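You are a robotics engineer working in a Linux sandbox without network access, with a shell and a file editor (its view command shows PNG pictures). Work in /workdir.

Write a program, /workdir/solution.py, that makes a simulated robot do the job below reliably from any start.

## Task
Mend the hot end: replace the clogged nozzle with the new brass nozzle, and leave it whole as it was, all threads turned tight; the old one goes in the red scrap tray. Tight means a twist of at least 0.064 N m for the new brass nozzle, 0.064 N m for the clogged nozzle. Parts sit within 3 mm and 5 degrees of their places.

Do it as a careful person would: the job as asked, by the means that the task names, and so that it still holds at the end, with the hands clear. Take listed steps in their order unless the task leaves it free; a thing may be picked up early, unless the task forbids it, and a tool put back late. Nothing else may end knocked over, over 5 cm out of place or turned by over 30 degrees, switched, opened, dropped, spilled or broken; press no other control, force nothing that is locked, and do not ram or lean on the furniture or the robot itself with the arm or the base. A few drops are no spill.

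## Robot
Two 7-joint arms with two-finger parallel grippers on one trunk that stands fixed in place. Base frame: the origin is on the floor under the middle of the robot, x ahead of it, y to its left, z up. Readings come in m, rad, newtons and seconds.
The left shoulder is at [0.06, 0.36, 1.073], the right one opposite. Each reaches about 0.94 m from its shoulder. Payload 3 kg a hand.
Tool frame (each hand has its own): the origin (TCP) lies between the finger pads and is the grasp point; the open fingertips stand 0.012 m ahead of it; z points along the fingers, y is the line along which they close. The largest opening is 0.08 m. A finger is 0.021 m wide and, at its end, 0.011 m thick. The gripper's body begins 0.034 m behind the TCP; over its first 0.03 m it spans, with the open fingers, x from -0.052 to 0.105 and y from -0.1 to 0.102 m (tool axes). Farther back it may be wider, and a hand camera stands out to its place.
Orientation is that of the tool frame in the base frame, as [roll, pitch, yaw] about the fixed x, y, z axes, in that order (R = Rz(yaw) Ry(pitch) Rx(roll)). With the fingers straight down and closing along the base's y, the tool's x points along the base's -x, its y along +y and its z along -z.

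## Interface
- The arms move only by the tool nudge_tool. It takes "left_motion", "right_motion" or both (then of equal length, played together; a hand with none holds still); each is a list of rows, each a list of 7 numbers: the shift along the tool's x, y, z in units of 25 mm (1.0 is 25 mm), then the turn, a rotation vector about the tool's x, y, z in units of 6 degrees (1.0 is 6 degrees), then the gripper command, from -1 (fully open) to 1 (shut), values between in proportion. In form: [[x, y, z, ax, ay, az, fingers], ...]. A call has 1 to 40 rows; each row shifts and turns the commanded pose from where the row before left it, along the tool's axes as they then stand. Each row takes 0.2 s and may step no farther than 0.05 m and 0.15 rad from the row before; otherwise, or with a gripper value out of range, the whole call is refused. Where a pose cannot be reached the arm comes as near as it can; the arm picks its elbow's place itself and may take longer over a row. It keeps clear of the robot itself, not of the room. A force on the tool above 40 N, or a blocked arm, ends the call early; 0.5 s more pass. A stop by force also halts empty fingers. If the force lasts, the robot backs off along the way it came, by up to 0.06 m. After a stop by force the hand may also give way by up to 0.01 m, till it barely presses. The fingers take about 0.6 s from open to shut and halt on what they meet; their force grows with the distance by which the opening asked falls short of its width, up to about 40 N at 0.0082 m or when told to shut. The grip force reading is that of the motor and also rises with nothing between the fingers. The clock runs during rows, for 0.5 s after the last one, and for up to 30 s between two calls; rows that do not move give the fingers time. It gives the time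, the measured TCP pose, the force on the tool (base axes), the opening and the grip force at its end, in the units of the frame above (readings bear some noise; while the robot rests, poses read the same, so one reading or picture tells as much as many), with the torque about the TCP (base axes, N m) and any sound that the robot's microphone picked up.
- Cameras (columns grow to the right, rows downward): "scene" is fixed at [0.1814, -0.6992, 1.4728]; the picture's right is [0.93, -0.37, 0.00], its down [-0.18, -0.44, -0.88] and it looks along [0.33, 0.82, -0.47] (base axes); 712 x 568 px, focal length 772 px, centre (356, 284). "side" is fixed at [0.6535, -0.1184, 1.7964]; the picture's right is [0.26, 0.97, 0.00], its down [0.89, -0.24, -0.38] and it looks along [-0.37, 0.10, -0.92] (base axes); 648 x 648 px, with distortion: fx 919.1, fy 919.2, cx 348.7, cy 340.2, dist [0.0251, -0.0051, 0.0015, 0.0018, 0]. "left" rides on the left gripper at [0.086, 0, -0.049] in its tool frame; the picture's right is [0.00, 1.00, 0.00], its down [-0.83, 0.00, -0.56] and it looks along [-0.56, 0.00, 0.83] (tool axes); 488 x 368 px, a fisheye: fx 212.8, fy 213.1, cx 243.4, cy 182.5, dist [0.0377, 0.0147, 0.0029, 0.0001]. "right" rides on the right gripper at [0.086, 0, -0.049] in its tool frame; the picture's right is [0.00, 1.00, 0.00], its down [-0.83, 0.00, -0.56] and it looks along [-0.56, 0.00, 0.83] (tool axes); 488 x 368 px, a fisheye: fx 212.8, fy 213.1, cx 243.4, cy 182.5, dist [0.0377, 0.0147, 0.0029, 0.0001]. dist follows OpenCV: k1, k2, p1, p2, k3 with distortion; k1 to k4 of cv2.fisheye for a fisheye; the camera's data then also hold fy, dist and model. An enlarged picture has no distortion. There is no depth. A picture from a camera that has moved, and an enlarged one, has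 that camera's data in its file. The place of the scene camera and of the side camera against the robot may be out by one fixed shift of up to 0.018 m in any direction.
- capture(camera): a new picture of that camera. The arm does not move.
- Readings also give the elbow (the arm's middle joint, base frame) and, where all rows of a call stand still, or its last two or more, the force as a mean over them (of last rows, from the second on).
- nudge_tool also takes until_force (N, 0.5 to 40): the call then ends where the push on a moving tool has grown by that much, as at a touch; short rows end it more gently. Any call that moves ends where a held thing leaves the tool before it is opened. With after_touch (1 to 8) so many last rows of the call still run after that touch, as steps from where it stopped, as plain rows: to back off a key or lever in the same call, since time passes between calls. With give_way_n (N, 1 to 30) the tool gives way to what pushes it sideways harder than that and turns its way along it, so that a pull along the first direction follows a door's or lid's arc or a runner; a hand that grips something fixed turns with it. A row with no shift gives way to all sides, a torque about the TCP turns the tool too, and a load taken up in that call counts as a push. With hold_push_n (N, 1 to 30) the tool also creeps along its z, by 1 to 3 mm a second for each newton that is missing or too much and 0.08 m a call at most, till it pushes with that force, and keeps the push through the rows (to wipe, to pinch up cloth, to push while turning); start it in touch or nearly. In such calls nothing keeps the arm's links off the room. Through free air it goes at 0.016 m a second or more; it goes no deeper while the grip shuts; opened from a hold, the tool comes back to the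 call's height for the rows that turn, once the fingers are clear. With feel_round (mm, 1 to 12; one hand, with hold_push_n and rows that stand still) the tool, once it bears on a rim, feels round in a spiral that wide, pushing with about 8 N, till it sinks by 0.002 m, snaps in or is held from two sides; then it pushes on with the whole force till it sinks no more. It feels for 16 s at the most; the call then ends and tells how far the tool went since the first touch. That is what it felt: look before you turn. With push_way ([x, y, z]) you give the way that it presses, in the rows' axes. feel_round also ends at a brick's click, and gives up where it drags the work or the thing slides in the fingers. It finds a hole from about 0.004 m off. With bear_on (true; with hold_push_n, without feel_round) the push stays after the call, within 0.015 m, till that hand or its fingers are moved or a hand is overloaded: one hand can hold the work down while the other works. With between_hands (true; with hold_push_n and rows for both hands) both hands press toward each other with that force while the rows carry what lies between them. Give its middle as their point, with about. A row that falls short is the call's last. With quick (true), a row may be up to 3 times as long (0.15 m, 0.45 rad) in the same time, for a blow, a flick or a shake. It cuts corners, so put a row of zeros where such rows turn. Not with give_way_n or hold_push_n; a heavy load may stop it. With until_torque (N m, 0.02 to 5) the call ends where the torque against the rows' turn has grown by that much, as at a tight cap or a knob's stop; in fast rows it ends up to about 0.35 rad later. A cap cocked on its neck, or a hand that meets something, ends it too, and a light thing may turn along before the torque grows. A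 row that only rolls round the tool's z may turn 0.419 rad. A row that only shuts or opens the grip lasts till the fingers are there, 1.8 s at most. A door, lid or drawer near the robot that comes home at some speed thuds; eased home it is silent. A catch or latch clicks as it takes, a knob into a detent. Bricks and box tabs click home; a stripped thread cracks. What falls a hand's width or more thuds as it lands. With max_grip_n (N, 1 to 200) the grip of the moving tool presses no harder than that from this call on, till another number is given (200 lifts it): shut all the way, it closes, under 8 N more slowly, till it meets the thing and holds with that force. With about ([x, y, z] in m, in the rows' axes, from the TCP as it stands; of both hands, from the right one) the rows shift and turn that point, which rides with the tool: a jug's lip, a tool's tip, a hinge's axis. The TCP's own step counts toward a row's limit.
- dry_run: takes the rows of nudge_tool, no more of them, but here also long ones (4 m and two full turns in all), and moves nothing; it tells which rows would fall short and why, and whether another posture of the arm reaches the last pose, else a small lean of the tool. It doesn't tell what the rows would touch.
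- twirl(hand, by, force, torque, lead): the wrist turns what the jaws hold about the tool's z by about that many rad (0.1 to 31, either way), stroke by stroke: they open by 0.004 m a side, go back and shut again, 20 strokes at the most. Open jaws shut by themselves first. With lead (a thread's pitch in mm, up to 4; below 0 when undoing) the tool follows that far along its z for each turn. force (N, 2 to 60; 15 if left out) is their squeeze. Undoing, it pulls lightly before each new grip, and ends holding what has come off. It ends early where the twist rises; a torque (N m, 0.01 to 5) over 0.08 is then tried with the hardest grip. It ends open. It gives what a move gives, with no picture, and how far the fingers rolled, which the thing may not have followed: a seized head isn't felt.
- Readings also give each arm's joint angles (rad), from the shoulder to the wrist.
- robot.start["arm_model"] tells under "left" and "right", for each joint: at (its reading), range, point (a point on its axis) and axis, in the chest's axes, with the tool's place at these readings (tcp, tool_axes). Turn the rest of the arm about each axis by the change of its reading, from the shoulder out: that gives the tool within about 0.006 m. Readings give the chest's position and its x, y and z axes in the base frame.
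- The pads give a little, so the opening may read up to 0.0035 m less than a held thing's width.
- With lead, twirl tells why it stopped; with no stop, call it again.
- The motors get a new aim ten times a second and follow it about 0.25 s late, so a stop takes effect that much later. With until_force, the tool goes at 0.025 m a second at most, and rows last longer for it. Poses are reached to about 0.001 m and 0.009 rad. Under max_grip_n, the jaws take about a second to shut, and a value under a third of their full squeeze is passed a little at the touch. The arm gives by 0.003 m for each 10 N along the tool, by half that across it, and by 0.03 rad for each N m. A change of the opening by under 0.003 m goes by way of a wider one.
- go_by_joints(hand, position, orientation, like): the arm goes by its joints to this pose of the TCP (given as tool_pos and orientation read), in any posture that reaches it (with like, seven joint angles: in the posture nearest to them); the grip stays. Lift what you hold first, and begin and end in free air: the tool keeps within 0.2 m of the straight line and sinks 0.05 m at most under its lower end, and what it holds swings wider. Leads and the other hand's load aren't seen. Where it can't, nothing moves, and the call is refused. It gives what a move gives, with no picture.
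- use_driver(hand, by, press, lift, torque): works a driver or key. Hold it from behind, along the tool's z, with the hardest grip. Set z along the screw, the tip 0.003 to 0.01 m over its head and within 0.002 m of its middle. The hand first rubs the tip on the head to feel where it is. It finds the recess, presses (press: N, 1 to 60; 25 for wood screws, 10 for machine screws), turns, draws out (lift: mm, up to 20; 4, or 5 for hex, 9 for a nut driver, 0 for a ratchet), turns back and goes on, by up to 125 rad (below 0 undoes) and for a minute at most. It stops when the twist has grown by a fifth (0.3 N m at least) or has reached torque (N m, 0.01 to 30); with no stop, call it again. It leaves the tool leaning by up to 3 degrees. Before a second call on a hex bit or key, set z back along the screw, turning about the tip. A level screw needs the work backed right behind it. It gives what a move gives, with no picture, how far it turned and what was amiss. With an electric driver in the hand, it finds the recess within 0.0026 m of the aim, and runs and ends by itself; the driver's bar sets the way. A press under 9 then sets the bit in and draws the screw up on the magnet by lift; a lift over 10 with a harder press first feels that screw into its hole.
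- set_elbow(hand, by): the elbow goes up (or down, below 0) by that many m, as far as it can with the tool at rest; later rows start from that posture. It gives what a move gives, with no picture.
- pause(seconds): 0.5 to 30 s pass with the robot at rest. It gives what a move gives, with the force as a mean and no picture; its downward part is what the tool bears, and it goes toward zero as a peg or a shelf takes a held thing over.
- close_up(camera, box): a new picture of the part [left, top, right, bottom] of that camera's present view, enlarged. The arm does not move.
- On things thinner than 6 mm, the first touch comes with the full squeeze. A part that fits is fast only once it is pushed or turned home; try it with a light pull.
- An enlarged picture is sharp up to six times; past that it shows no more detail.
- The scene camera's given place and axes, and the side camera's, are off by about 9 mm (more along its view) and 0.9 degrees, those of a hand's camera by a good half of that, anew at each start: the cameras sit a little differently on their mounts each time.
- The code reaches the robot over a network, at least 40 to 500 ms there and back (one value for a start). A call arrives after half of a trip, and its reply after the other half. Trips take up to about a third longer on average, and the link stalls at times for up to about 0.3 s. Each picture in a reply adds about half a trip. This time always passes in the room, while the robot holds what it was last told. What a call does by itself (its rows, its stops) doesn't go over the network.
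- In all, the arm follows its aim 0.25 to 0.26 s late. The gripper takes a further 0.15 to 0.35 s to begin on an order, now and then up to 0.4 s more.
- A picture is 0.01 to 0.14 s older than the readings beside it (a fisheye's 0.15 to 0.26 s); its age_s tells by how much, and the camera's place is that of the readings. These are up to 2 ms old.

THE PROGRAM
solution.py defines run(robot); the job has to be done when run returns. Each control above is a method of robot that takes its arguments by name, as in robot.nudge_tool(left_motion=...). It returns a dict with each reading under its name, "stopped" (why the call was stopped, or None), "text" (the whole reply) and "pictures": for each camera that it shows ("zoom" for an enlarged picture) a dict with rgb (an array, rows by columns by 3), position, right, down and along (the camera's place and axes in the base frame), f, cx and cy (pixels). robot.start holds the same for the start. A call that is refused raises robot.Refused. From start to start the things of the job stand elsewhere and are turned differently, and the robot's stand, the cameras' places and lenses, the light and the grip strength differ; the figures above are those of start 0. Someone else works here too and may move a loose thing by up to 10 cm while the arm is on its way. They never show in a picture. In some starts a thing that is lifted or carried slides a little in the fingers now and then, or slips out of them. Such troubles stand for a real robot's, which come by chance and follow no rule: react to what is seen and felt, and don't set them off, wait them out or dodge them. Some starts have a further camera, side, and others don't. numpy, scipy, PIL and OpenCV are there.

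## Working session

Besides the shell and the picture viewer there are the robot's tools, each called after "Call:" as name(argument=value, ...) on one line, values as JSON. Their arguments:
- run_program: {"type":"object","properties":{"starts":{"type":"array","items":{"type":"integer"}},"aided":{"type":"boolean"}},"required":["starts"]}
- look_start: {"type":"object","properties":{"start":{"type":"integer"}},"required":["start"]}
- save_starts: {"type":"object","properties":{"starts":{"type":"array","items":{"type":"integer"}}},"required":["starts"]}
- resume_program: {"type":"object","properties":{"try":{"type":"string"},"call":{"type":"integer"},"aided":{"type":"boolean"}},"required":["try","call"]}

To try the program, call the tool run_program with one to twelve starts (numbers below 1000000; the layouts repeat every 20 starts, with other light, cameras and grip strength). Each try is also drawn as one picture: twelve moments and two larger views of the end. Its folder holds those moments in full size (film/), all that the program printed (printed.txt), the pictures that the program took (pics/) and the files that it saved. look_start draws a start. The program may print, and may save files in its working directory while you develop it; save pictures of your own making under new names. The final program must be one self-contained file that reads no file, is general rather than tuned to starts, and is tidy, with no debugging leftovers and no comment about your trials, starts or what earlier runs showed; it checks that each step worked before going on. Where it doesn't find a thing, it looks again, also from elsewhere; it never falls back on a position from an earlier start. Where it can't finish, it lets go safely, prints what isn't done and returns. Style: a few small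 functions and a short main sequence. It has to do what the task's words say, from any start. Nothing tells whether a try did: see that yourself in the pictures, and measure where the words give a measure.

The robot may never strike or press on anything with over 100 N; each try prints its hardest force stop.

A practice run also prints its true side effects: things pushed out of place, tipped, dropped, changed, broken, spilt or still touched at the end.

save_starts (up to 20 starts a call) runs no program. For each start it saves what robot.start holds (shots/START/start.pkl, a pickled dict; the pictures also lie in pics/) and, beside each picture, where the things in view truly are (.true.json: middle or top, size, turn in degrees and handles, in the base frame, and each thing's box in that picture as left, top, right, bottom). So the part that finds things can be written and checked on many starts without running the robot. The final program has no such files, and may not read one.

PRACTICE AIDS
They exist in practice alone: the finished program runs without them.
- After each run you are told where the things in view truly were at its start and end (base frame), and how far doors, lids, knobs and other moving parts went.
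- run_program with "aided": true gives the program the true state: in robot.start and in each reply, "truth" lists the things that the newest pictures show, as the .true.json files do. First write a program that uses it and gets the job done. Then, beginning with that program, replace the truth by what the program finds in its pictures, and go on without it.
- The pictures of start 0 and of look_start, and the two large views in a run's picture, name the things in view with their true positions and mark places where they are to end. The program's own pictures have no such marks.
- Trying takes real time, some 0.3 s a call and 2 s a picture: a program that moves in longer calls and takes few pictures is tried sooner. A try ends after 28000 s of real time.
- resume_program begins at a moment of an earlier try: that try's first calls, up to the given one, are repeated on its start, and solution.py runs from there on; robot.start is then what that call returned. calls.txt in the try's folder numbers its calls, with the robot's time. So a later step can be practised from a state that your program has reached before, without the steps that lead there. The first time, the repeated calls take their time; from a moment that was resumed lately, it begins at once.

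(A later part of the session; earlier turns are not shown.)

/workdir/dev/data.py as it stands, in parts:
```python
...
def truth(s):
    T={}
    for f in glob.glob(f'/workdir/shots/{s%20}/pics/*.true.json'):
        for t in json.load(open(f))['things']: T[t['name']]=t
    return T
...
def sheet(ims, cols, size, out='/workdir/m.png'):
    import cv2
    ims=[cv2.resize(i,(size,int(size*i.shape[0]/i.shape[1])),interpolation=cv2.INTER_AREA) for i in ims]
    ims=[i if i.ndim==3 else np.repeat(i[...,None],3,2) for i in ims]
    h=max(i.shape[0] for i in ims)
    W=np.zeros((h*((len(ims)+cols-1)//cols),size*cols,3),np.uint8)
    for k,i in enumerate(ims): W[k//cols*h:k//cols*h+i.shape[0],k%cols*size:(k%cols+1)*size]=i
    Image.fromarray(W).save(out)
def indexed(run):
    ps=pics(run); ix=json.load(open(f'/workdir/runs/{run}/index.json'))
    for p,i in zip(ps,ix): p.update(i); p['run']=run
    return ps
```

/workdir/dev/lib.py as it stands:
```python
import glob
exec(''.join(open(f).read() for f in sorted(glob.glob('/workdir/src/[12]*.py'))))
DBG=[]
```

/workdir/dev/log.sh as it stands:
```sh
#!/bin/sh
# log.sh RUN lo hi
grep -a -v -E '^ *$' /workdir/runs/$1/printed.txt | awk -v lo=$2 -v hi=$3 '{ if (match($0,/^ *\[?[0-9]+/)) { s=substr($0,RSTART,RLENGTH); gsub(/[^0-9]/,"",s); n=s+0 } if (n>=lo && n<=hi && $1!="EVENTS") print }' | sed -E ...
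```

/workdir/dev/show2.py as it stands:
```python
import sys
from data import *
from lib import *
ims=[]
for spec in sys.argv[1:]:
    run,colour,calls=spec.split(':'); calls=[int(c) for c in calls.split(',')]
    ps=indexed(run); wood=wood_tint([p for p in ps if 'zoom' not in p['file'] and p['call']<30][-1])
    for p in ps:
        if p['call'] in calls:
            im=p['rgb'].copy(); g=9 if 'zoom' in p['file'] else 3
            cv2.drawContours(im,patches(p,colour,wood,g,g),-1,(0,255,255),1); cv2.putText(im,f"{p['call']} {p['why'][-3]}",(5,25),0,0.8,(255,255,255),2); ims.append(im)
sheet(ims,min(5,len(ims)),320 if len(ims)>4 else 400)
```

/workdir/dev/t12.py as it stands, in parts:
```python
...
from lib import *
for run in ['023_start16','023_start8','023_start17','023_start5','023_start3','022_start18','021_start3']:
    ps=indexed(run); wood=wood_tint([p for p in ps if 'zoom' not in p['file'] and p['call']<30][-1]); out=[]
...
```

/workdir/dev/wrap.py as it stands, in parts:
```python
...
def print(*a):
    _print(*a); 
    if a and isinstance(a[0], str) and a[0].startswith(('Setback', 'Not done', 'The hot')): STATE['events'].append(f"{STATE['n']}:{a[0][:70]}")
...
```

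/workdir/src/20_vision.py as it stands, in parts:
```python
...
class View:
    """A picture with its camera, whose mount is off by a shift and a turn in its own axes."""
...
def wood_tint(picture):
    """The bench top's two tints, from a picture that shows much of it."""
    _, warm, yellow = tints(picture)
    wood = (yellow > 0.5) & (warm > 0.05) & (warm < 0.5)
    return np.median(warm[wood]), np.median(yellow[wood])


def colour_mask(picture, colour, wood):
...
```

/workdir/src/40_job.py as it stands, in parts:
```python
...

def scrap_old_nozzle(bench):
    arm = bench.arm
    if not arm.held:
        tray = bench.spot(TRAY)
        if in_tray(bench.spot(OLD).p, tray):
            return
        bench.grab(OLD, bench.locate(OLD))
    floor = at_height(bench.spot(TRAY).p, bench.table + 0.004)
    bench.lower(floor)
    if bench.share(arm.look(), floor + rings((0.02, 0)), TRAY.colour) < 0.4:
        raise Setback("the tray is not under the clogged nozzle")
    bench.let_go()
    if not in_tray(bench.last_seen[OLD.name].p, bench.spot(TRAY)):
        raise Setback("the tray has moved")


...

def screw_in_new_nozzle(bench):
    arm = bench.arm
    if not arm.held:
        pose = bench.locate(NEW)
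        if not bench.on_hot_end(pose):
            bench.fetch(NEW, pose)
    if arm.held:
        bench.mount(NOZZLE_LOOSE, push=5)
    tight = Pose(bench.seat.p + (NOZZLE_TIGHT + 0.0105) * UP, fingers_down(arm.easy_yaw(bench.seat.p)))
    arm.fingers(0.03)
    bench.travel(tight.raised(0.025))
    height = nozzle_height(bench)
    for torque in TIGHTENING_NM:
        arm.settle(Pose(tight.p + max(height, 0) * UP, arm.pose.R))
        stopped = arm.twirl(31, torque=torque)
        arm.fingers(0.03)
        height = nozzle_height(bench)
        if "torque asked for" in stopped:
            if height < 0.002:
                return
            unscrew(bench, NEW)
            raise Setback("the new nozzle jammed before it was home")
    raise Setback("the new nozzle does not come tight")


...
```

Call:
run_program(starts=[18,29,30,31,32,33,34,35], aided=true)

```text
start 18: the program ran to its end; ended at 505 s after 170 calls; force stops 0; side effects: none; picture: runs/026_start18/film.png
truly, at the start (base frame, m): new brass nozzle middle [0.459, 0.128, 0.913], turned 4.0 degrees; silicone sock middle [0.385, 0.06, 0.972], turned -90.0 degrees; clogged nozzle middle [0.385, 0.06, 0.976], turned -90.0 degrees; scrap top [0.471, 0.011, 0.904], turned 47.0 degrees; sanding block middle [0.585, 0.265, 0.914], turned -18.0 degrees; sponge middle [0.61, 0.375, 0.916]; nozzle holder middle [0.375, 0.195, 0.907], turned -90.0 degrees; filament end middle [0.55, 0.435, 0.901], turned -90.0 degrees; printed box cover middle [0.59, 0.14, 0.907], turned -99.0 degrees; sample tray middle [0.81, -0.04, 0.914], turned -90.0 degrees; red scrap tray middle [0.471, 0.011, 0.911], turned 47.0 degrees; printed test pin middle [0.72, 0.235, 0.925], turned -90.0 degrees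; printed fit gauge middle [0.75, 0.3, 0.914], turned -70.0 degrees; spare build plate middle [0.64, 0.54, 0.902], turned -83.0 degrees; sample gear middle [0.91, -0.09, 0.91], turned -90.0 degrees; peeled brim middle [0.685, 0.126, 0.9], turned 40.0 degrees
truly, at the end (base frame, m): new brass nozzle middle [0.385, 0.06, 0.976], turned 148.0 degrees; silicone sock middle [0.385, 0.06, 0.972], turned -90.0 degrees; clogged nozzle middle [0.472, 0.009, 0.917], turned 150.0 degrees; scrap top [0.472, 0.01, 0.904], turned 47.0 degrees; sponge middle [0.61, 0.375, 0.916]
                                                                                                                                                                                                                                                                                                                                                                                                                                                                                                                                                                                                                                                                                                                                                                                                                                                                                                                                                                                                                                                                                                                                                                                                                                                                                                                                                                                                                                                                                                                                                                                                                                                                                                                                                                                                                                                                                          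                                                                                                                                                                                                                                                                                                                                                                                                                                                                                                                                                                                                                                                                       
EVENTS 170:The hot end is mended.

start 29: the program ran to its end; ended at 536 s after 192 calls; force stops 0; side effects: none; picture: runs/026_start29/film.png
truly, at the start (base frame, m): new brass nozzle middle [0.288, 0.027, 0.913], turned 73.0 degrees; silicone sock middle [0.385, -0.04, 0.972], turned -90.0 degrees; clogged nozzle middle [0.385, -0.04, 0.976], turned -90.0 degrees; scrap top [0.48, -0.052, 0.904], turned -69.0 degrees; sanding block middle [0.585, 0.165, 0.914], turned -18.0 degrees; printed box cover middle [0.59, 0.04, 0.907], turned -99.0 degrees; sponge middle [0.61, 0.275, 0.916]; printed test pin middle [0.72, 0.135, 0.925], turned -90.0 degrees; nozzle holder middle [0.375, 0.095, 0.907], turned -90.0 degrees; red scrap tray middle [0.48, -0.052, 0.911], turned -69.0 degrees; peeled brim middle [0.685, 0.026, 0.9], turned 40.0 degrees; filament end middle [0.55, 0.335, 0.901], turned -90.0 degrees; printed fit gauge middle [0.75, 0.2, 0.914], turned -70.0 degrees; sample tray middle [0.81, -0.14, 0.914], turned -90.0 degrees; bed glue tin middle [0.77, 0.31, 0.91], turned -114.0 degrees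; soaking tub middle [0.86, 0.08, 0.938], turned -90.0 degrees
truly, at the end (base frame, m): new brass nozzle middle [0.385, -0.04, 0.976], turned 9.0 degrees; silicone sock middle [0.385, -0.04, 0.972], turned -90.0 degrees; clogged nozzle middle [0.48, -0.05, 0.917], turned -8.0 degrees; scrap top [0.481, -0.052, 0.904], turned -69.0 degrees; filament end middle [0.55, 0.335, 0.901], turned -90.0 degrees
                                                                                                                                                                                                                                                                                                                                                                                                                                                                                                                                                                                                                                                                                                                                                                                                                                                                                                                                                                                                                                                                                                                                                                                                                                                                                                                                                                                                                                                                                                                                                                                                                                                                                                                                                                                                                                                                                                                                                                                                                                                                 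                                                                                                                                                                                                                                                                                                                                                                                                                                 
EVENTS 133:Setback: the new brass nozzle does not go into its place ; 192:The hot end is mended.

start 30: the program ran to its end; ended at 755 s after 374 calls; force stops 0; side effects: he nozzle is still touched; picture: runs/026_start30/film.png
truly, at the start (base frame, m): new brass nozzle middle [0.239, 0.089, 0.913], turned 162.0 degrees; silicone sock middle [0.335, 0.06, 0.972], turned -90.0 degrees; clogged nozzle middle [0.335, 0.06, 0.976], turned -90.0 degrees; scrap top [0.41, 0.143, 0.904], turned 105.0 degrees; sponge middle [0.56, 0.375, 0.916]; sanding block middle [0.535, 0.265, 0.914], turned -18.0 degrees; spare build plate middle [0.59, 0.54, 0.902], turned -83.0 degrees; printed box cover middle [0.54, 0.14, 0.907], turned -99.0 degrees; red scrap tray middle [0.41, 0.143, 0.911], turned 105.0 degrees; bed glue tin middle [0.72, 0.41, 0.91], turned -114.0 degrees; printed fit gauge middle [0.7, 0.3, 0.914], turned -70.0 degrees; printed test pin middle [0.67, 0.235, 0.925], turned -90.0 degrees; felt dauber middle [0.735, 0.5, 0.935], turned -90.0 degrees; peeled brim middle [0.635, 0.126, 0.9], turned 40.0 degrees; sample tray middle [0.76, -0.04, 0.914], turned -90.0 degrees; nozzle holder middle [0.325, 0.195, 0.907], turned -90.0 degrees
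truly, at the end (base frame, m): new brass nozzle middle [0.147, 0.044, 0.747], turned 111.0 degrees; silicone sock middle [0.335, -0.055, 0.912], turned -15.0 degrees; clogged nozzle middle [0.414, 0.143, 0.917], turned -95.0 degrees; scrap top [0.41, 0.144, 0.904], turned 105.0 degrees; sponge middle [0.56, 0.375, 0.916]; spare build plate middle [0.59, 0.54, 0.902], turned -83.0 degrees
                                                                                                                                                                                                                                                                                                                                                                                                                                                                                                                                                                                                                                                                                                                                                                                                                                                                                                                                                                                                                                                                                                                                                                                                                                                                                                                                                                                                                                                                                                                                                                                                                                                                                                                                                                                                                                                                                                                                  
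EVENTS 101:Setback: the new brass nozzle slipped out of the fingers ; 133:Setback: the new brass nozzle is nowhere to be seen ; 162:Setback: the new brass nozzle is nowhere to be seen ; 193:Setback: the new brass nozzle is nowhere to be seen ; 223:Setback: the new brass nozzle is nowhere to be seen ; 253:Setback: the new brass nozzle is nowhere to be seen ; 283:Setback: the new brass nozzle is nowhere to be seen ; 312:Setback: the new brass nozzle is nowhere to be seen ; 342:Setback: the new brass nozzle is nowhere to be seen ; 372:Setback: the new brass nozzle is nowhere to be seen ; 374:Not done: screw in new nozzle, put sock back

start 31: the program ran to its end; ended at 628 s after 194 calls; force stops 0; side effects: none; picture: runs/026_start31/film.png
truly, at the start (base frame, m): new brass nozzle middle [0.285, 0.078, 0.913], turned -78.0 degrees; silicone sock middle [0.335, 0.01, 0.972], turned -90.0 degrees; clogged nozzle middle [0.335, 0.01, 0.976], turned -90.0 degrees; scrap top [0.353, -0.087, 0.904], turned -85.0 degrees; sponge middle [0.56, 0.325, 0.916]; printed test pin middle [0.67, 0.185, 0.925], turned -90.0 degrees; printed fit gauge middle [0.7, 0.25, 0.914], turned -70.0 degrees; sanding block middle [0.535, 0.215, 0.914], turned -18.0 degrees; bed glue tin middle [0.72, 0.36, 0.91], turned -114.0 degrees; filament end middle [0.5, 0.385, 0.901], turned -90.0 degrees; felt dauber middle [0.735, 0.45, 0.935], turned -90.0 degrees; glue tin lid middle [0.79, 0.3, 0.904], turned -90.0 degrees; printed box cover middle [0.54, 0.09, 0.907], turned -99.0 degrees; peeled brim middle [0.635, 0.076, 0.9], turned 40.0 degrees; spare build plate middle [0.59, 0.49, 0.902], turned -83.0 degrees; soaking tub middle [0.81, 0.13, 0.938], turned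 -90.0 degrees
truly, at the end (base frame, m): new brass nozzle middle [0.335, 0.01, 0.976], turned 78.0 degrees; silicone sock middle [0.335, 0.01, 0.972], turned -90.0 degrees; clogged nozzle middle [0.358, -0.086, 0.917], turned -127.0 degrees; scrap top [0.353, -0.086, 0.904], turned -85.0 degrees; sponge middle [0.56, 0.325, 0.916]; spare build plate middle [0.59, 0.49, 0.902], turned -83.0 degrees
                                                                                                                                                                                                                                                                                                                                                                                                                                                                                                                                                                                                                                                                                                                                                                                                                                                                                                                                                                                                                                                                                                                                                                                                                                                                                                                                                                                                                                                                                                                                                                                                                                                                                                                                                                                                                                                                                                                                                                                                                                                                      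                                                                                                                                                                                                                                                                                                                                                                                                                                              
EVENTS 87:Setback: the new brass nozzle has moved ; 194:The hot end is mended.

start 32: the program ran to its end; ended at 661 s after 217 calls; force stops 0; side effects: none; picture: runs/026_start32/film.png
truly, at the start (base frame, m): new brass nozzle middle [0.219, 0.017, 0.913], turned -179.0 degrees; silicone sock middle [0.285, -0.04, 0.972], turned -90.0 degrees; clogged nozzle middle [0.285, -0.04, 0.976], turned -90.0 degrees; scrap top [0.368, -0.026, 0.904], turned 74.0 degrees; printed test pin middle [0.62, 0.135, 0.925], turned -90.0 degrees; sanding block middle [0.485, 0.165, 0.914], turned -18.0 degrees; sponge middle [0.51, 0.275, 0.916]; printed fit gauge middle [0.65, 0.2, 0.914], turned -70.0 degrees; printed box cover middle [0.49, 0.04, 0.907], turned -99.0 degrees; peeled brim middle [0.585, 0.026, 0.9], turned 40.0 degrees; bed glue tin middle [0.67, 0.31, 0.91], turned -114.0 degrees; soaking tub middle [0.76, 0.08, 0.938], turned -90.0 degrees; filament end middle [0.449, 0.335, 0.901], turned -90.0 degrees; glue tin lid middle [0.74, 0.25, 0.904], turned -90.0 degrees; sample tray middle [0.71, -0.14, 0.914], turned -90.0 degrees; felt dauber middle [0.685, 0.4, 0.935], turned -90.0 degrees
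truly, at the end (base frame, m): new brass nozzle middle [0.285, -0.04, 0.976], turned 80.0 degrees; silicone sock middle [0.285, -0.04, 0.972], turned -90.0 degrees; clogged nozzle middle [0.368, -0.027, 0.917], turned 120.0 degrees; scrap top [0.368, -0.025, 0.904], turned 74.0 degrees; spare build plate middle [0.54, 0.44, 0.902], turned -83.0 degrees; filament end middle [0.449, 0.335, 0.901], turned -90.0 degrees; sponge middle [0.51, 0.275, 0.916]
                                                                                                                                                                                                                                                                                                                                                                                                                                                                                                                                                                                                                                                                                                                                                                                                                                                                                                                                                                                                                                                                                                                                                                                                                                                                                                                                                                                                                                                                                                                                                                                                                                                                                                                                                                                                                                                                                                                                                                                                                    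                                                                                                                                                                                                                                                                                                                                                                                                                               
EVENTS 117:Setback: the new brass nozzle has moved ; 143:Setback: the new brass nozzle had to be laid better first ; 217:The hot end is mended.

start 33: the program ran to its end; ended at 624 s after 220 calls; force stops 0; side effects: none; picture: runs/026_start33/film.png
truly, at the start (base frame, m): new brass nozzle middle [0.425, -0.107, 0.913], turned -151.0 degrees; silicone sock middle [0.335, -0.09, 0.972], turned -90.0 degrees; clogged nozzle middle [0.335, -0.09, 0.976], turned -90.0 degrees; scrap top [0.412, 0.012, 0.904], turned 100.0 degrees; printed test pin middle [0.67, 0.085, 0.925], turned -90.0 degrees; printed fit gauge middle [0.7, 0.15, 0.914], turned -70.0 degrees; sponge middle [0.56, 0.225, 0.916]; sanding block middle [0.535, 0.115, 0.914], turned -18.0 degrees; bed glue tin middle [0.72, 0.26, 0.91], turned -114.0 degrees; glue tin lid middle [0.79, 0.2, 0.904], turned -90.0 degrees; peeled brim middle [0.635, -0.024, 0.9], turned 40.0 degrees; soaking tub middle [0.81, 0.03, 0.938], turned -90.0 degrees; printed box cover middle [0.54, -0.01, 0.907], turned -99.0 degrees; felt dauber middle [0.735, 0.35, 0.935], turned -90.0 degrees; filament end middle [0.5, 0.285, 0.901], turned -90.0 degrees; spare build plate middle [0.59, 0.39, 0.902], turned -83.0 degrees
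truly, at the end (base frame, m): new brass nozzle middle [0.335, -0.09, 0.976], turned -123.0 degrees; silicone sock middle [0.335, -0.09, 0.972], turned -90.0 degrees; clogged nozzle middle [0.417, 0.013, 0.917], turned -97.0 degrees; scrap top [0.412, 0.012, 0.904], turned 100.0 degrees; spare build plate middle [0.59, 0.39, 0.902], turned -83.0 degrees
                                                                                                                                                                                                                                                                                                                                                                                                                                                                                                                                                                                                                                                                                                                                                                                                                                                                                                                                                                                                                                                                                                                                                                                                                                                                                                                                                                                                                                                                                                                                                                                                                                                                                                                                                                                                                                                                                                                                                                                                                                                                                                                        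                                                                                                                                                                                                                                                                                                              
EVENTS 119:Setback: the new brass nozzle slipped out of the fingers ; 184:Setback: the silicone sock slipped out of the fingers ; 220:The hot end is mended.

start 34: the program ran to its end; ended at 795 s after 193 calls; force stops 0; side effects: none; picture: runs/026_start34/film.png
truly, at the start (base frame, m): new brass nozzle middle [0.477, 0.008, 0.913], turned 126.0 degrees; silicone sock middle [0.335, 0.01, 0.972], turned -90.0 degrees; clogged nozzle middle [0.335, 0.01, 0.976], turned -90.0 degrees; scrap top [0.407, -0.039, 0.904], turned -95.0 degrees; sponge middle [0.56, 0.325, 0.916]; printed test pin middle [0.67, 0.185, 0.925], turned -90.0 degrees; printed fit gauge middle [0.7, 0.25, 0.914], turned -70.0 degrees; sanding block middle [0.535, 0.215, 0.914], turned -18.0 degrees; bed glue tin middle [0.72, 0.36, 0.91], turned -114.0 degrees; filament end middle [0.5, 0.385, 0.901], turned -90.0 degrees; felt dauber middle [0.735, 0.45, 0.935], turned -90.0 degrees; glue tin lid middle [0.79, 0.3, 0.904], turned -90.0 degrees; spare build plate middle [0.59, 0.49, 0.902], turned -83.0 degrees; printed box cover middle [0.54, 0.09, 0.907], turned -99.0 degrees; peeled brim middle [0.635, 0.076, 0.9], turned 40.0 degrees; soaking tub middle [0.81, 0.13, 0.938], turned -90.0 degrees
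truly, at the end (base frame, m): new brass nozzle middle [0.335, 0.01, 0.976], turned -124.0 degrees; silicone sock middle [0.335, 0.01, 0.972], turned -90.0 degrees; clogged nozzle middle [0.406, -0.039, 0.917], turned -34.0 degrees; scrap top [0.407, -0.039, 0.904], turned -95.0 degrees; sponge middle [0.56, 0.325, 0.916]; spare build plate middle [0.59, 0.49, 0.902], turned -83.0 degrees
                                                                                                                                                                                                                                                                                                                                                                                                                                                                                                                                                                                                                                                                                                                                                                                                                                                                                                                                                                                                                                                                                                                                                                                                                                                                                                                                                                                                                                                                                                                                                                                                                                                                                                                                                                                                                                                                                                                                                                                                                                                                                    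                                                                                                                                                                                                                                                                                                                                                                                                                                                                             
EVENTS 193:The hot end is mended.

start 35: the program ran to its end; ended at 329 s after 135 calls; force stops 0; side effects: none; picture: runs/026_start35/film.png
truly, at the start (base frame, m): new brass nozzle middle [0.342, 0.28, 0.913], turned 140.0 degrees; silicone sock middle [0.385, 0.06, 0.972], turned -90.0 degrees; clogged nozzle middle [0.385, 0.06, 0.976], turned -90.0 degrees; scrap top [0.473, 0.084, 0.904], turned -4.0 degrees; red scrap tray middle [0.473, 0.084, 0.911], turned -4.0 degrees; printed box cover middle [0.59, 0.14, 0.907], turned -99.0 degrees; sample tray middle [0.81, -0.04, 0.914], turned -90.0 degrees; filament end middle [0.55, 0.435, 0.901], turned -90.0 degrees; peeled brim middle [0.685, 0.126, 0.9], turned 40.0 degrees; sponge middle [0.61, 0.375, 0.916]; sanding block middle [0.585, 0.265, 0.914], turned -18.0 degrees; spare build plate middle [0.64, 0.54, 0.902], turned -83.0 degrees; nozzle holder middle [0.375, 0.195, 0.907], turned -90.0 degrees; sample gear middle [0.91, -0.09, 0.91], turned -90.0 degrees
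truly, at the end (base frame, m): new brass nozzle middle [0.374, 0.33, 0.907], turned 111.0 degrees; silicone sock middle [0.385, -0.054, 0.912], turned -15.0 degrees; clogged nozzle middle [0.474, 0.084, 0.917], turned -15.0 degrees; scrap top [0.473, 0.084, 0.904], turned -4.0 degrees; nozzle holder middle [0.375, 0.195, 0.907], turned -90.0 degrees; sanding block middle [0.585, 0.265, 0.914], turned -18.0 degrees; filament end middle [0.55, 0.435, 0.901], turned -90.0 degrees; sponge middle [0.61, 0.375, 0.916]; red scrap tray middle [0.473, 0.084, 0.911], turned -4.0 degrees; printed box cover middle [0.59, 0.14, 0.907], turned -99.0 degrees; printed test pin middle [0.72, 0.235, 0.925], turned -90.0 degrees; spare build plate middle [0.64, 0.54, 0.902], turned -83.0 degrees; peeled brim middle [0.685, 0.126, 0.9], turned 40.0 degrees; printed fit gauge middle [0.75, 0.3, 0.914], turned -70.0 degrees; bed glue tin middle [0.77, 0.41, 0.91], turned -114.0 degrees
                                                                                                                                                                                                                                                                                                                                                                                                                                                                                                                                                                                                                                                                                                                                                                                                                                                                                                                                                                                                                                                                                                                                                                                                                                                                                                                                                                                                                                                                         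                                                                                                                                                                                                                                                                                                                                                                                                                                                                                                                          
EVENTS 105:Setback: it found no way there; nothing moved ; 107:Setback: it found no way there; nothing moved ; 109:Setback: it found no way there; nothing moved ; 111:Setback: it found no way there; nothing moved ; 113:Setback: it found no way there; nothing moved ; 115:Setback: it found no way there; nothing moved ; 117:Setback: it found no way there; nothing moved ; 119:Setback: it found no way there; nothing moved ; 121:Setback: it found no way there; nothing moved ; 123:Setback: it found no way there; nothing moved ; 125:Not done: screw in new nozzle, put sock back
```

```bash
cd /workdir/dev; ./log.sh 026_start30 94 102 210; echo; ./log.sh 026_start35 93 107 250; echo; ./log.sh 026_start29 126 134 260; echo; ./log.sh 026_start33 113 120 210;  ./log.sh 026_start33 178 185 210; echo; ./log.sh 026_start32 108 118 150; python3 -c "
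from data import *
for s in range(20):
    T=truth(s); f=lambda k:np.array(T[k]['centre'][:2]) if k in T else None
    print(s,f('silicone sock'),f('new brass nozzle'),f('red scrap tray'))"
```

```text
 [94] fit new brass nozzle q 0.84 [0.2382 0.0881 0.9127] tilt 0 head 0 yaw -0.0 err [-0.8 -0.9 -0.3] (true tilt 0 yaw 162.0)
 95 291.0 [0.237 0.0892 0.919 ] yaw -15 lean 0 w 0.0266 {'until_force': 3} 
 96 292.4 [0.2384 0.0885 0.9189] yaw -15 lean 0 w 0.0266 
 [97] fit new brass nozzle q 0.79 [0.2382 0.0883 0.9126] tilt 0 head 0 yaw -0.0 err [-0.8 -0.7 -0.4] (true tilt 0 yaw 162.0)
 98 295.2 [0.2384 0.0885 0.9189] yaw -15 lean 0 w 0.0126 g30 
100 298.5 [0.2382 0.0883 1.021 ] yaw -15 lean -0 w 0.0126 hold [ 0.3 -0. 6.4] true [ 0.1 -0.3 6. ] tilt 0 
101 301.3 [0.2456 0.0689 1.019 ] yaw 42 lean 7 w 0.0 hold [ 0.3 -0. 6.4] true [ 54.1 47.2 281.4] tilt 90 heard: thud, thud | stopped in row 11 (right hand): the held thing left the tool
Setback: the new brass nozzle slipped out of the fingers
102 303.9 [0.2456 0.0683 1.1505] yaw 0 lean -0 w 0.0 

 93 286.2 [0.3411 0.2808 0.9177] yaw 180 lean -0 w 0.0265 
 94 287.5 [0.3418 0.2797 0.9187] yaw 180 lean 0 w 0.0265 
 95 288.9 [0.3418 0.2799 0.9186] yaw 180 lean -0 w 0.0265 
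 [96] fit new brass nozzle q 0.89 [0.3406 0.2804 0.9124] tilt 0 head 0 yaw -0.0 err [-1.4 0.4 -0.6] (true tilt 0 yaw 140.0)
 97 291.4 [0.3417 0.28 0.9185] yaw 180 lean -0 w 0.0127 g30 
 99 294.1 [0.3412 0.2826 1.0199] yaw 180 lean -0 w 0.0127 hold [-0.2 -0. 6.7] true [ 0.8 -0.4 4.9] tilt 0 
100 296.7 [0.3868 0.3328 1.0204] yaw -158 lean 23 w 0.0127 hold [-0.2 -0. 6.7] true [ 0.6 -0.3 5. ] tilt 23 
101 298.4 [0.3877 0.3351 0.9365] yaw -159 lean 23 w 0.0127 hold [-0.2 -0. 6.7] true [ 0.5 -0. 5.1] tilt 24 
102 300.2 [0.3877 0.3351 0.9366] yaw -159 lean 23 w 0.0297 g200 
SHIFTED to [0.3874 0.3337 0.9367]
103 302.5 [0.3872 0.3347 1.0136] yaw -159 lean 23 w 0.0297 
104 305.9 [0.3708 0.3113 1.069 ] yaw 120 lean 14 w 0.0297 right hand out of reach, approached as far as the arm can: row 13 (row 13: the arm would meet the other arm; short by 0.002 m and 0.052 rad)
105 306.8 [0.3706 0.3114 1.069 ] yaw 121 lean 14 w 0.0297 right hand out of reach, approached as far as the arm can: row 1 (row 1: the arm would meet the other arm; short by 0.031 m and 0.0 rad)
Setback: it found no way there; nothing moved
106 308.1 [0.3706 0.3114 1.0691] yaw 121 lean 14 w 0.0297 right hand out of reach, approached as far as the arm can: row 1 (row 1: the arm would meet the other arm; short by 0.005 m and 0.105 rad)
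107 309.2 [0.3706 0.3114 1.0691] yaw 121 lean 14 w 0.0297 right hand out of reach, approached as far as the arm can: row 1 (row 1: the arm would meet the other arm; short by 0.031 m and 0.0 rad)
Setback: it found no way there; nothing moved

126 307.6 [0.3033 0.0868 0.9137] yaw 112 lean 0 w 0.0127 g30 
128 310.6 [0.3042 0.0867 1.0604] yaw 112 lean 0 w 0.0126 hold [-5.1 0. 8.3] true [-4.8 0.4 6.4] tilt 90 
129 314.9 [ 0.3826 -0.0322 1.0631] yaw 90 lean 91 w 0.0126 hold [-5.1 0. 8.3] true [-5.2 -0.4 6.7] tilt 1 
130 316.3 [ 0.3848 -0.0307 1.0201] yaw 90 lean 91 w 0.0126 hold [-5.1 0. 8.3] true [-5.2 -0.2 7.2] tilt 0 
 [131] fit new brass nozzle q 0.53 [ 0.3848 -0.0373 1.0151] tilt 0 head -1 yaw -30.0 err [-0.2 0.7 -0.9] (true tilt 0 yaw 8.0)
132 318.3 [ 0.3846 -0.0331 0.9915] yaw 90 lean 91 w 0.0126 {'until_force': 3} hold [-5.1 0. 6.6] true [-4.6 -0.4 6.9] tilt 0 
133 336.6 [ 0.385 -0.0329 0.9842] yaw 92 lean 91 w 0.0126 {'hold_push_n': 5, 'feel_round': 2} hold [-5.1 0. 6.6] true [-4.3 0.3 7. ] tilt 0 the right tool went since the first touch: [0.0001, 0.0003, -0.0001]
Setback: the new brass nozzle does not go into its place

 [113] fit new brass nozzle q 0.70 [ 0.4529 -0.0996 0.9066] tilt 91 head -137 yaw 44.1 err [ 0.9 -0.6 -0.4] (true tilt 90 yaw -46.0)
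114 306.7 [ 0.4527 -0.0998 0.9133] yaw -137 lean 0 w 0.0126 g30 
115 309.0 [ 0.4506 -0.0985 1.0139] yaw -137 lean 0 w 0.0126 hold [ 0.2 -0. 6.6] true [-0.1 0.6 5.9] tilt 90 
116 313.9 [ 0.336 -0.0901 1.0291] yaw 0 lean 0 w 0.0126 hold [ 0.2 -0. 6.6] true [-0. 0.1 6.1] tilt 90 
119 320.5 [ 0.441 -0.1895 1.0127] yaw -135 lean 0 w 0.0 hold [ 0.2 -0. 6.6] true [ -0.4 -1.7 105.7] tilt 90 heard: thud | stopped in row 21 (left hand): the held thing left the tool
Setback: the new brass nozzle slipped out of the fingers
120 325.4 [ 0.4415 -0.1895 1.1498] yaw -0 lean 0 w 0.0 
 [178] fit silicone sock q 0.98 [ 0.3355 -0.2059 0.9121] tilt 0 head -83 yaw 60.1 err [0.5 0.1 0.1] (true tilt 0 yaw -30.0)
179 547.0 [ 0.3362 -0.2058 0.9177] yaw 60 lean 0 w 0.0376 {'until_force': 3} 
180 548.3 [ 0.3355 -0.2064 0.919 ] yaw 60 lean 0 w 0.0376 
 [181] fit silicone sock q 0.92 [ 0.3352 -0.206 0.912 ] tilt 0 head -83 yaw 60.1 err [ 0.2 -0. -0. ] (true tilt 0 yaw -30.0)
182 551.5 [ 0.3355 -0.2064 0.919 ] yaw 60 lean 0 w 0.0259 g30 
184 554.6 [ 0.334 -0.2064 1.0194] yaw 60 lean 0 w 0.0001 hold [0.1 0. 7.2] true [ -1.2 -1.1 107.4] tilt 0 stopped in row 8 (left hand): the held thing left the tool
Setback: the silicone sock slipped out of the fingers
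185 557.6 [ 0.3348 -0.2061 1.1499] yaw 0 lean 0 w 0.0001 

110 334.0 [ 0.1944 -0.0474 1.0122] yaw 45 lean 0 w 0.0297 
 [112] rest2 new brass nozzle q 0.82 [ 0.1957 -0.0463 0.9057] tilt 90 head -129 yaw -128.7 err [-0.3 0.7 -1.3] (true tilt 90 yaw 141.0)
114 340.4 [ 0.1945 -0.0475 1.0122] yaw 45 lean 0 w 0.0254 g200 
115 342.4 [ 0.1909 -0.053 1.0141] yaw 51 lean -20 w 0.0254 
116 344.2 [ 0.1896 -0.0529 0.9456] yaw 51 lean -20 w 0.0254 
Setback: the new brass nozzle has moved
118 346.7 [ 0.1896 -0.0534 1.0138] yaw 51 lean -20 w 0.0254 
0 [0.485 0.01 ] [ 0.41  -0.084] [ 0.485 -0.14 ]
1 [0.335 0.06 ] [0.274 0.036] None
2 [0.385 0.11 ] [0.299 0.181] [0.326 0.031]
3 [0.435 0.06 ] [0.379 0.249] [ 0.435 -0.09 ]
4 [ 0.485 -0.04 ] [0.422 0.087] [ 0.485 -0.19 ]
5 [0.435 0.11 ] [0.522 0.294] [ 0.435 -0.04 ]
6 [ 0.435 -0.04 ] [0.378 0.103] [ 0.435 -0.19 ]
7 [0.335 0.06 ] [0.252 0.036] None
8 [ 0.385 -0.04 ] [ 0.389 -0.178] [ 0.468 -0.054]
9 [ 0.385 -0.04 ] [0.288 0.027] [ 0.48  -0.052]
10 [0.335 0.06 ] [0.239 0.089] [0.41  0.143]
11 [0.335 0.01 ] [0.285 0.078] [ 0.353 -0.087]
12 [ 0.285 -0.04 ] [0.219 0.017] None
13 [ 0.335 -0.09 ] [ 0.425 -0.107] [0.412 0.012]
14 [0.335 0.01 ] [0.477 0.008] None
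15 [0.385 0.06 ] [0.342 0.28 ] [0.473 0.084]
16 [ 0.485 -0.04 ] [0.534 0.048] [ 0.554 -0.1  ]
17 [0.335 0.01 ] [0.263 0.043] None
18 [0.385 0.06 ] [0.459 0.128] [0.471 0.011]
19 [0.435 0.06 ] [0.456 0.026] [ 0.435 -0.09 ]
```

View /workdir/runs/026_start30/film.png

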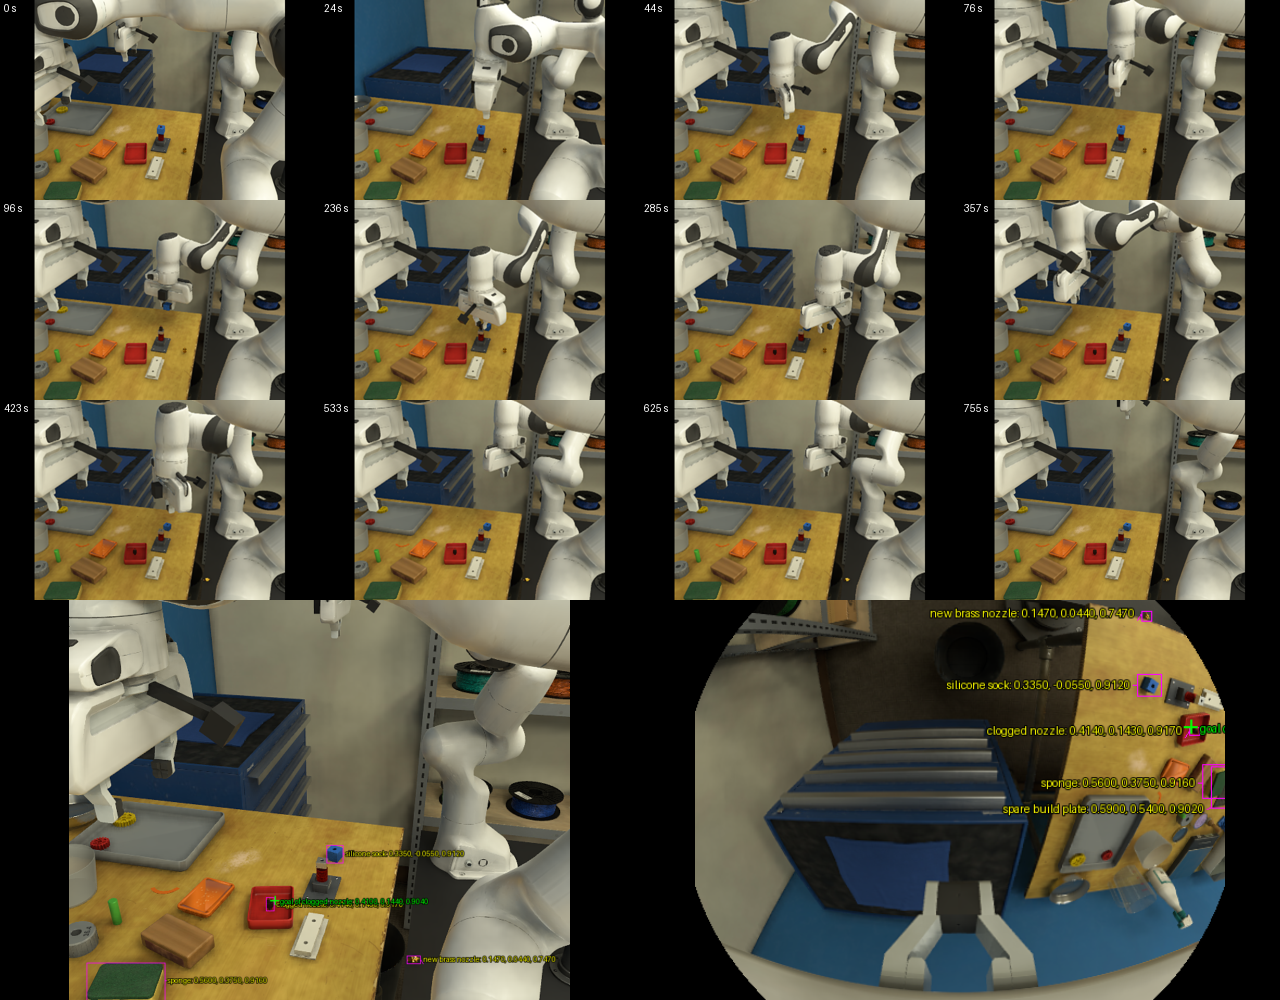

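```bash
cd /workdir/dev; cat > t13.py <<'E'
from data import *
from lib import *
import glob,os
ims=[]
for run in ['026_start32','026_start31','024_start17','024_start18','023_start16','026_start33','026_start29','026_start34','026_start18']:
    ps=indexed(run); wood=wood_tint([p for p in ps if 'zoom' not in p['file'] and p['call']<30][-1]); out=[]
    for p in ps:
        if 'confirm' in p['why']:
            v=View(p,np.array(p['mount'])); c=v.size//2; r=int(0.006/ (0.11/v.f[0]))
            name='soot' if 'scrap_old_nozzle' in p['why'] else 'brass' if 'screw_in_new_nozzle' in p['why'] else 'blue'
            if name=='blue': continue
            s=[colour_mask(p,k,wood)[c[1]-r:c[1]+r,c[0]-r:c[0]+r].mean() for k in (name,'wood','red')]
            if s[0]<0.4:
                im=p['rgb'].copy(); cv2.putText(im,f"{run[-2:]} {p['call']} "+' '.join(f'{x:.2f}' for x in s),(5,35),0,1.1,(255,255,255),2); ims.append(im)
sheet(ims[:16],8,200)
E
python3 t13.py
```

```text
(no output)
```

View /workdir/m.png

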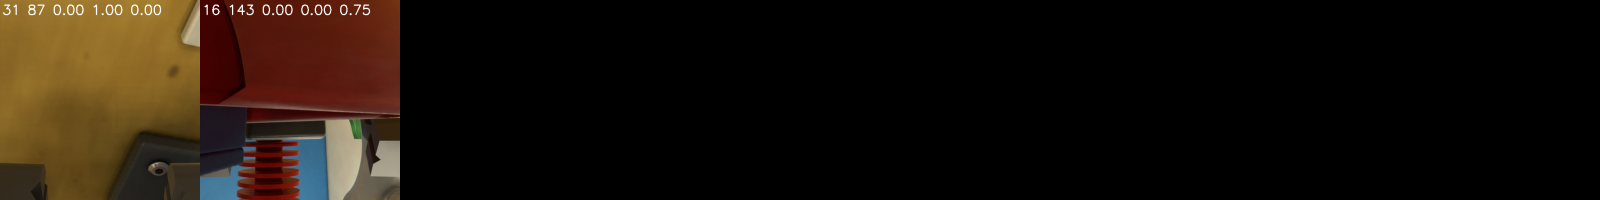

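```bash
cd /workdir/dev; python3 show2.py 026_start32:brass:107,111,112,117,133,135; ./log.sh 026_start32 119 143 150 | grep -v "yaw [-0-9]* lean [-0-9]* w 0.0[0-9]* $"
```

```text
 [121] rest1 new brass nozzle q 0.89 [0.2244 0.0095 0.9078] tilt 88 head -105 yaw -104.2 err [-0.6 0.5 0.8] (true tilt 90 yaw -15.0)
 [127] rest2 new brass nozzle q 0.74 [0.2245 0.0098 0.9067] tilt 90 head -105 yaw -104.8 err [-0.5 0.8 -0.3] (true tilt 90 yaw -15.0)
129 365.1 [0.2245 0.0096 1.0104] yaw 53 lean -0 w 0.0328 g200 
 [132] fit new brass nozzle q 0.84 [0.2245 0.0102 0.9063] tilt 90 head -105 yaw 74.8 err [-0.5 1.2 -0.7] (true tilt 90 yaw -15.0)
133 373.9 [0.2247 0.0096 0.9152] yaw -60 lean -10 w 0.0328 {'until_force': 3} 
 [134] fit new brass nozzle q 0.82 [0.2245 0.0105 0.9061] tilt 90 head -105 yaw 74.8 err [-0.5 1.5 -0.9] (true tilt 90 yaw -15.0)
135 376.8 [0.2247 0.0098 0.9152] yaw -60 lean -10 w 0.0128 g30 
136 379.2 [0.2251 0.0085 1.0154] yaw -60 lean -10 w 0.0128 hold [ 1.6 -0. 8.4] true [1.8 0.2 7.2] tilt 88 
137 382.4 [ 0.2845 -0.0398 1.0291] yaw -0 lean -0 w 0.0127 hold [ 1.6 -0. 8.4] true [ 2.5 -0.2 9.1] tilt 98 
140 385.6 [0.3596 0.1012 1.0143] yaw -30 lean -10 w 0.0127 hold [ 1.6 -0. 8.4] true [ 2. -0.5 9.1] tilt 89 
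141 387.4 [0.3587 0.1003 0.9304] yaw -30 lean -10 w 0.0127 hold [ 1.6 -0. 8.4] true [ 2.1 -0.6 9.2] tilt 89 
142 389.1 [0.3602 0.1002 0.9161] yaw -30 lean -10 w 0.0127 {'until_force': 3} hold [ 1.6 -0. 8.4] true [ 1.6 -0.3 9. ] tilt 90 stopped in row 3 (right
143 390.9 [0.3603 0.1001 0.9161] yaw -30 lean -10 w 0.0247 g200 
Setback: the new brass nozzle had to be laid better first
```

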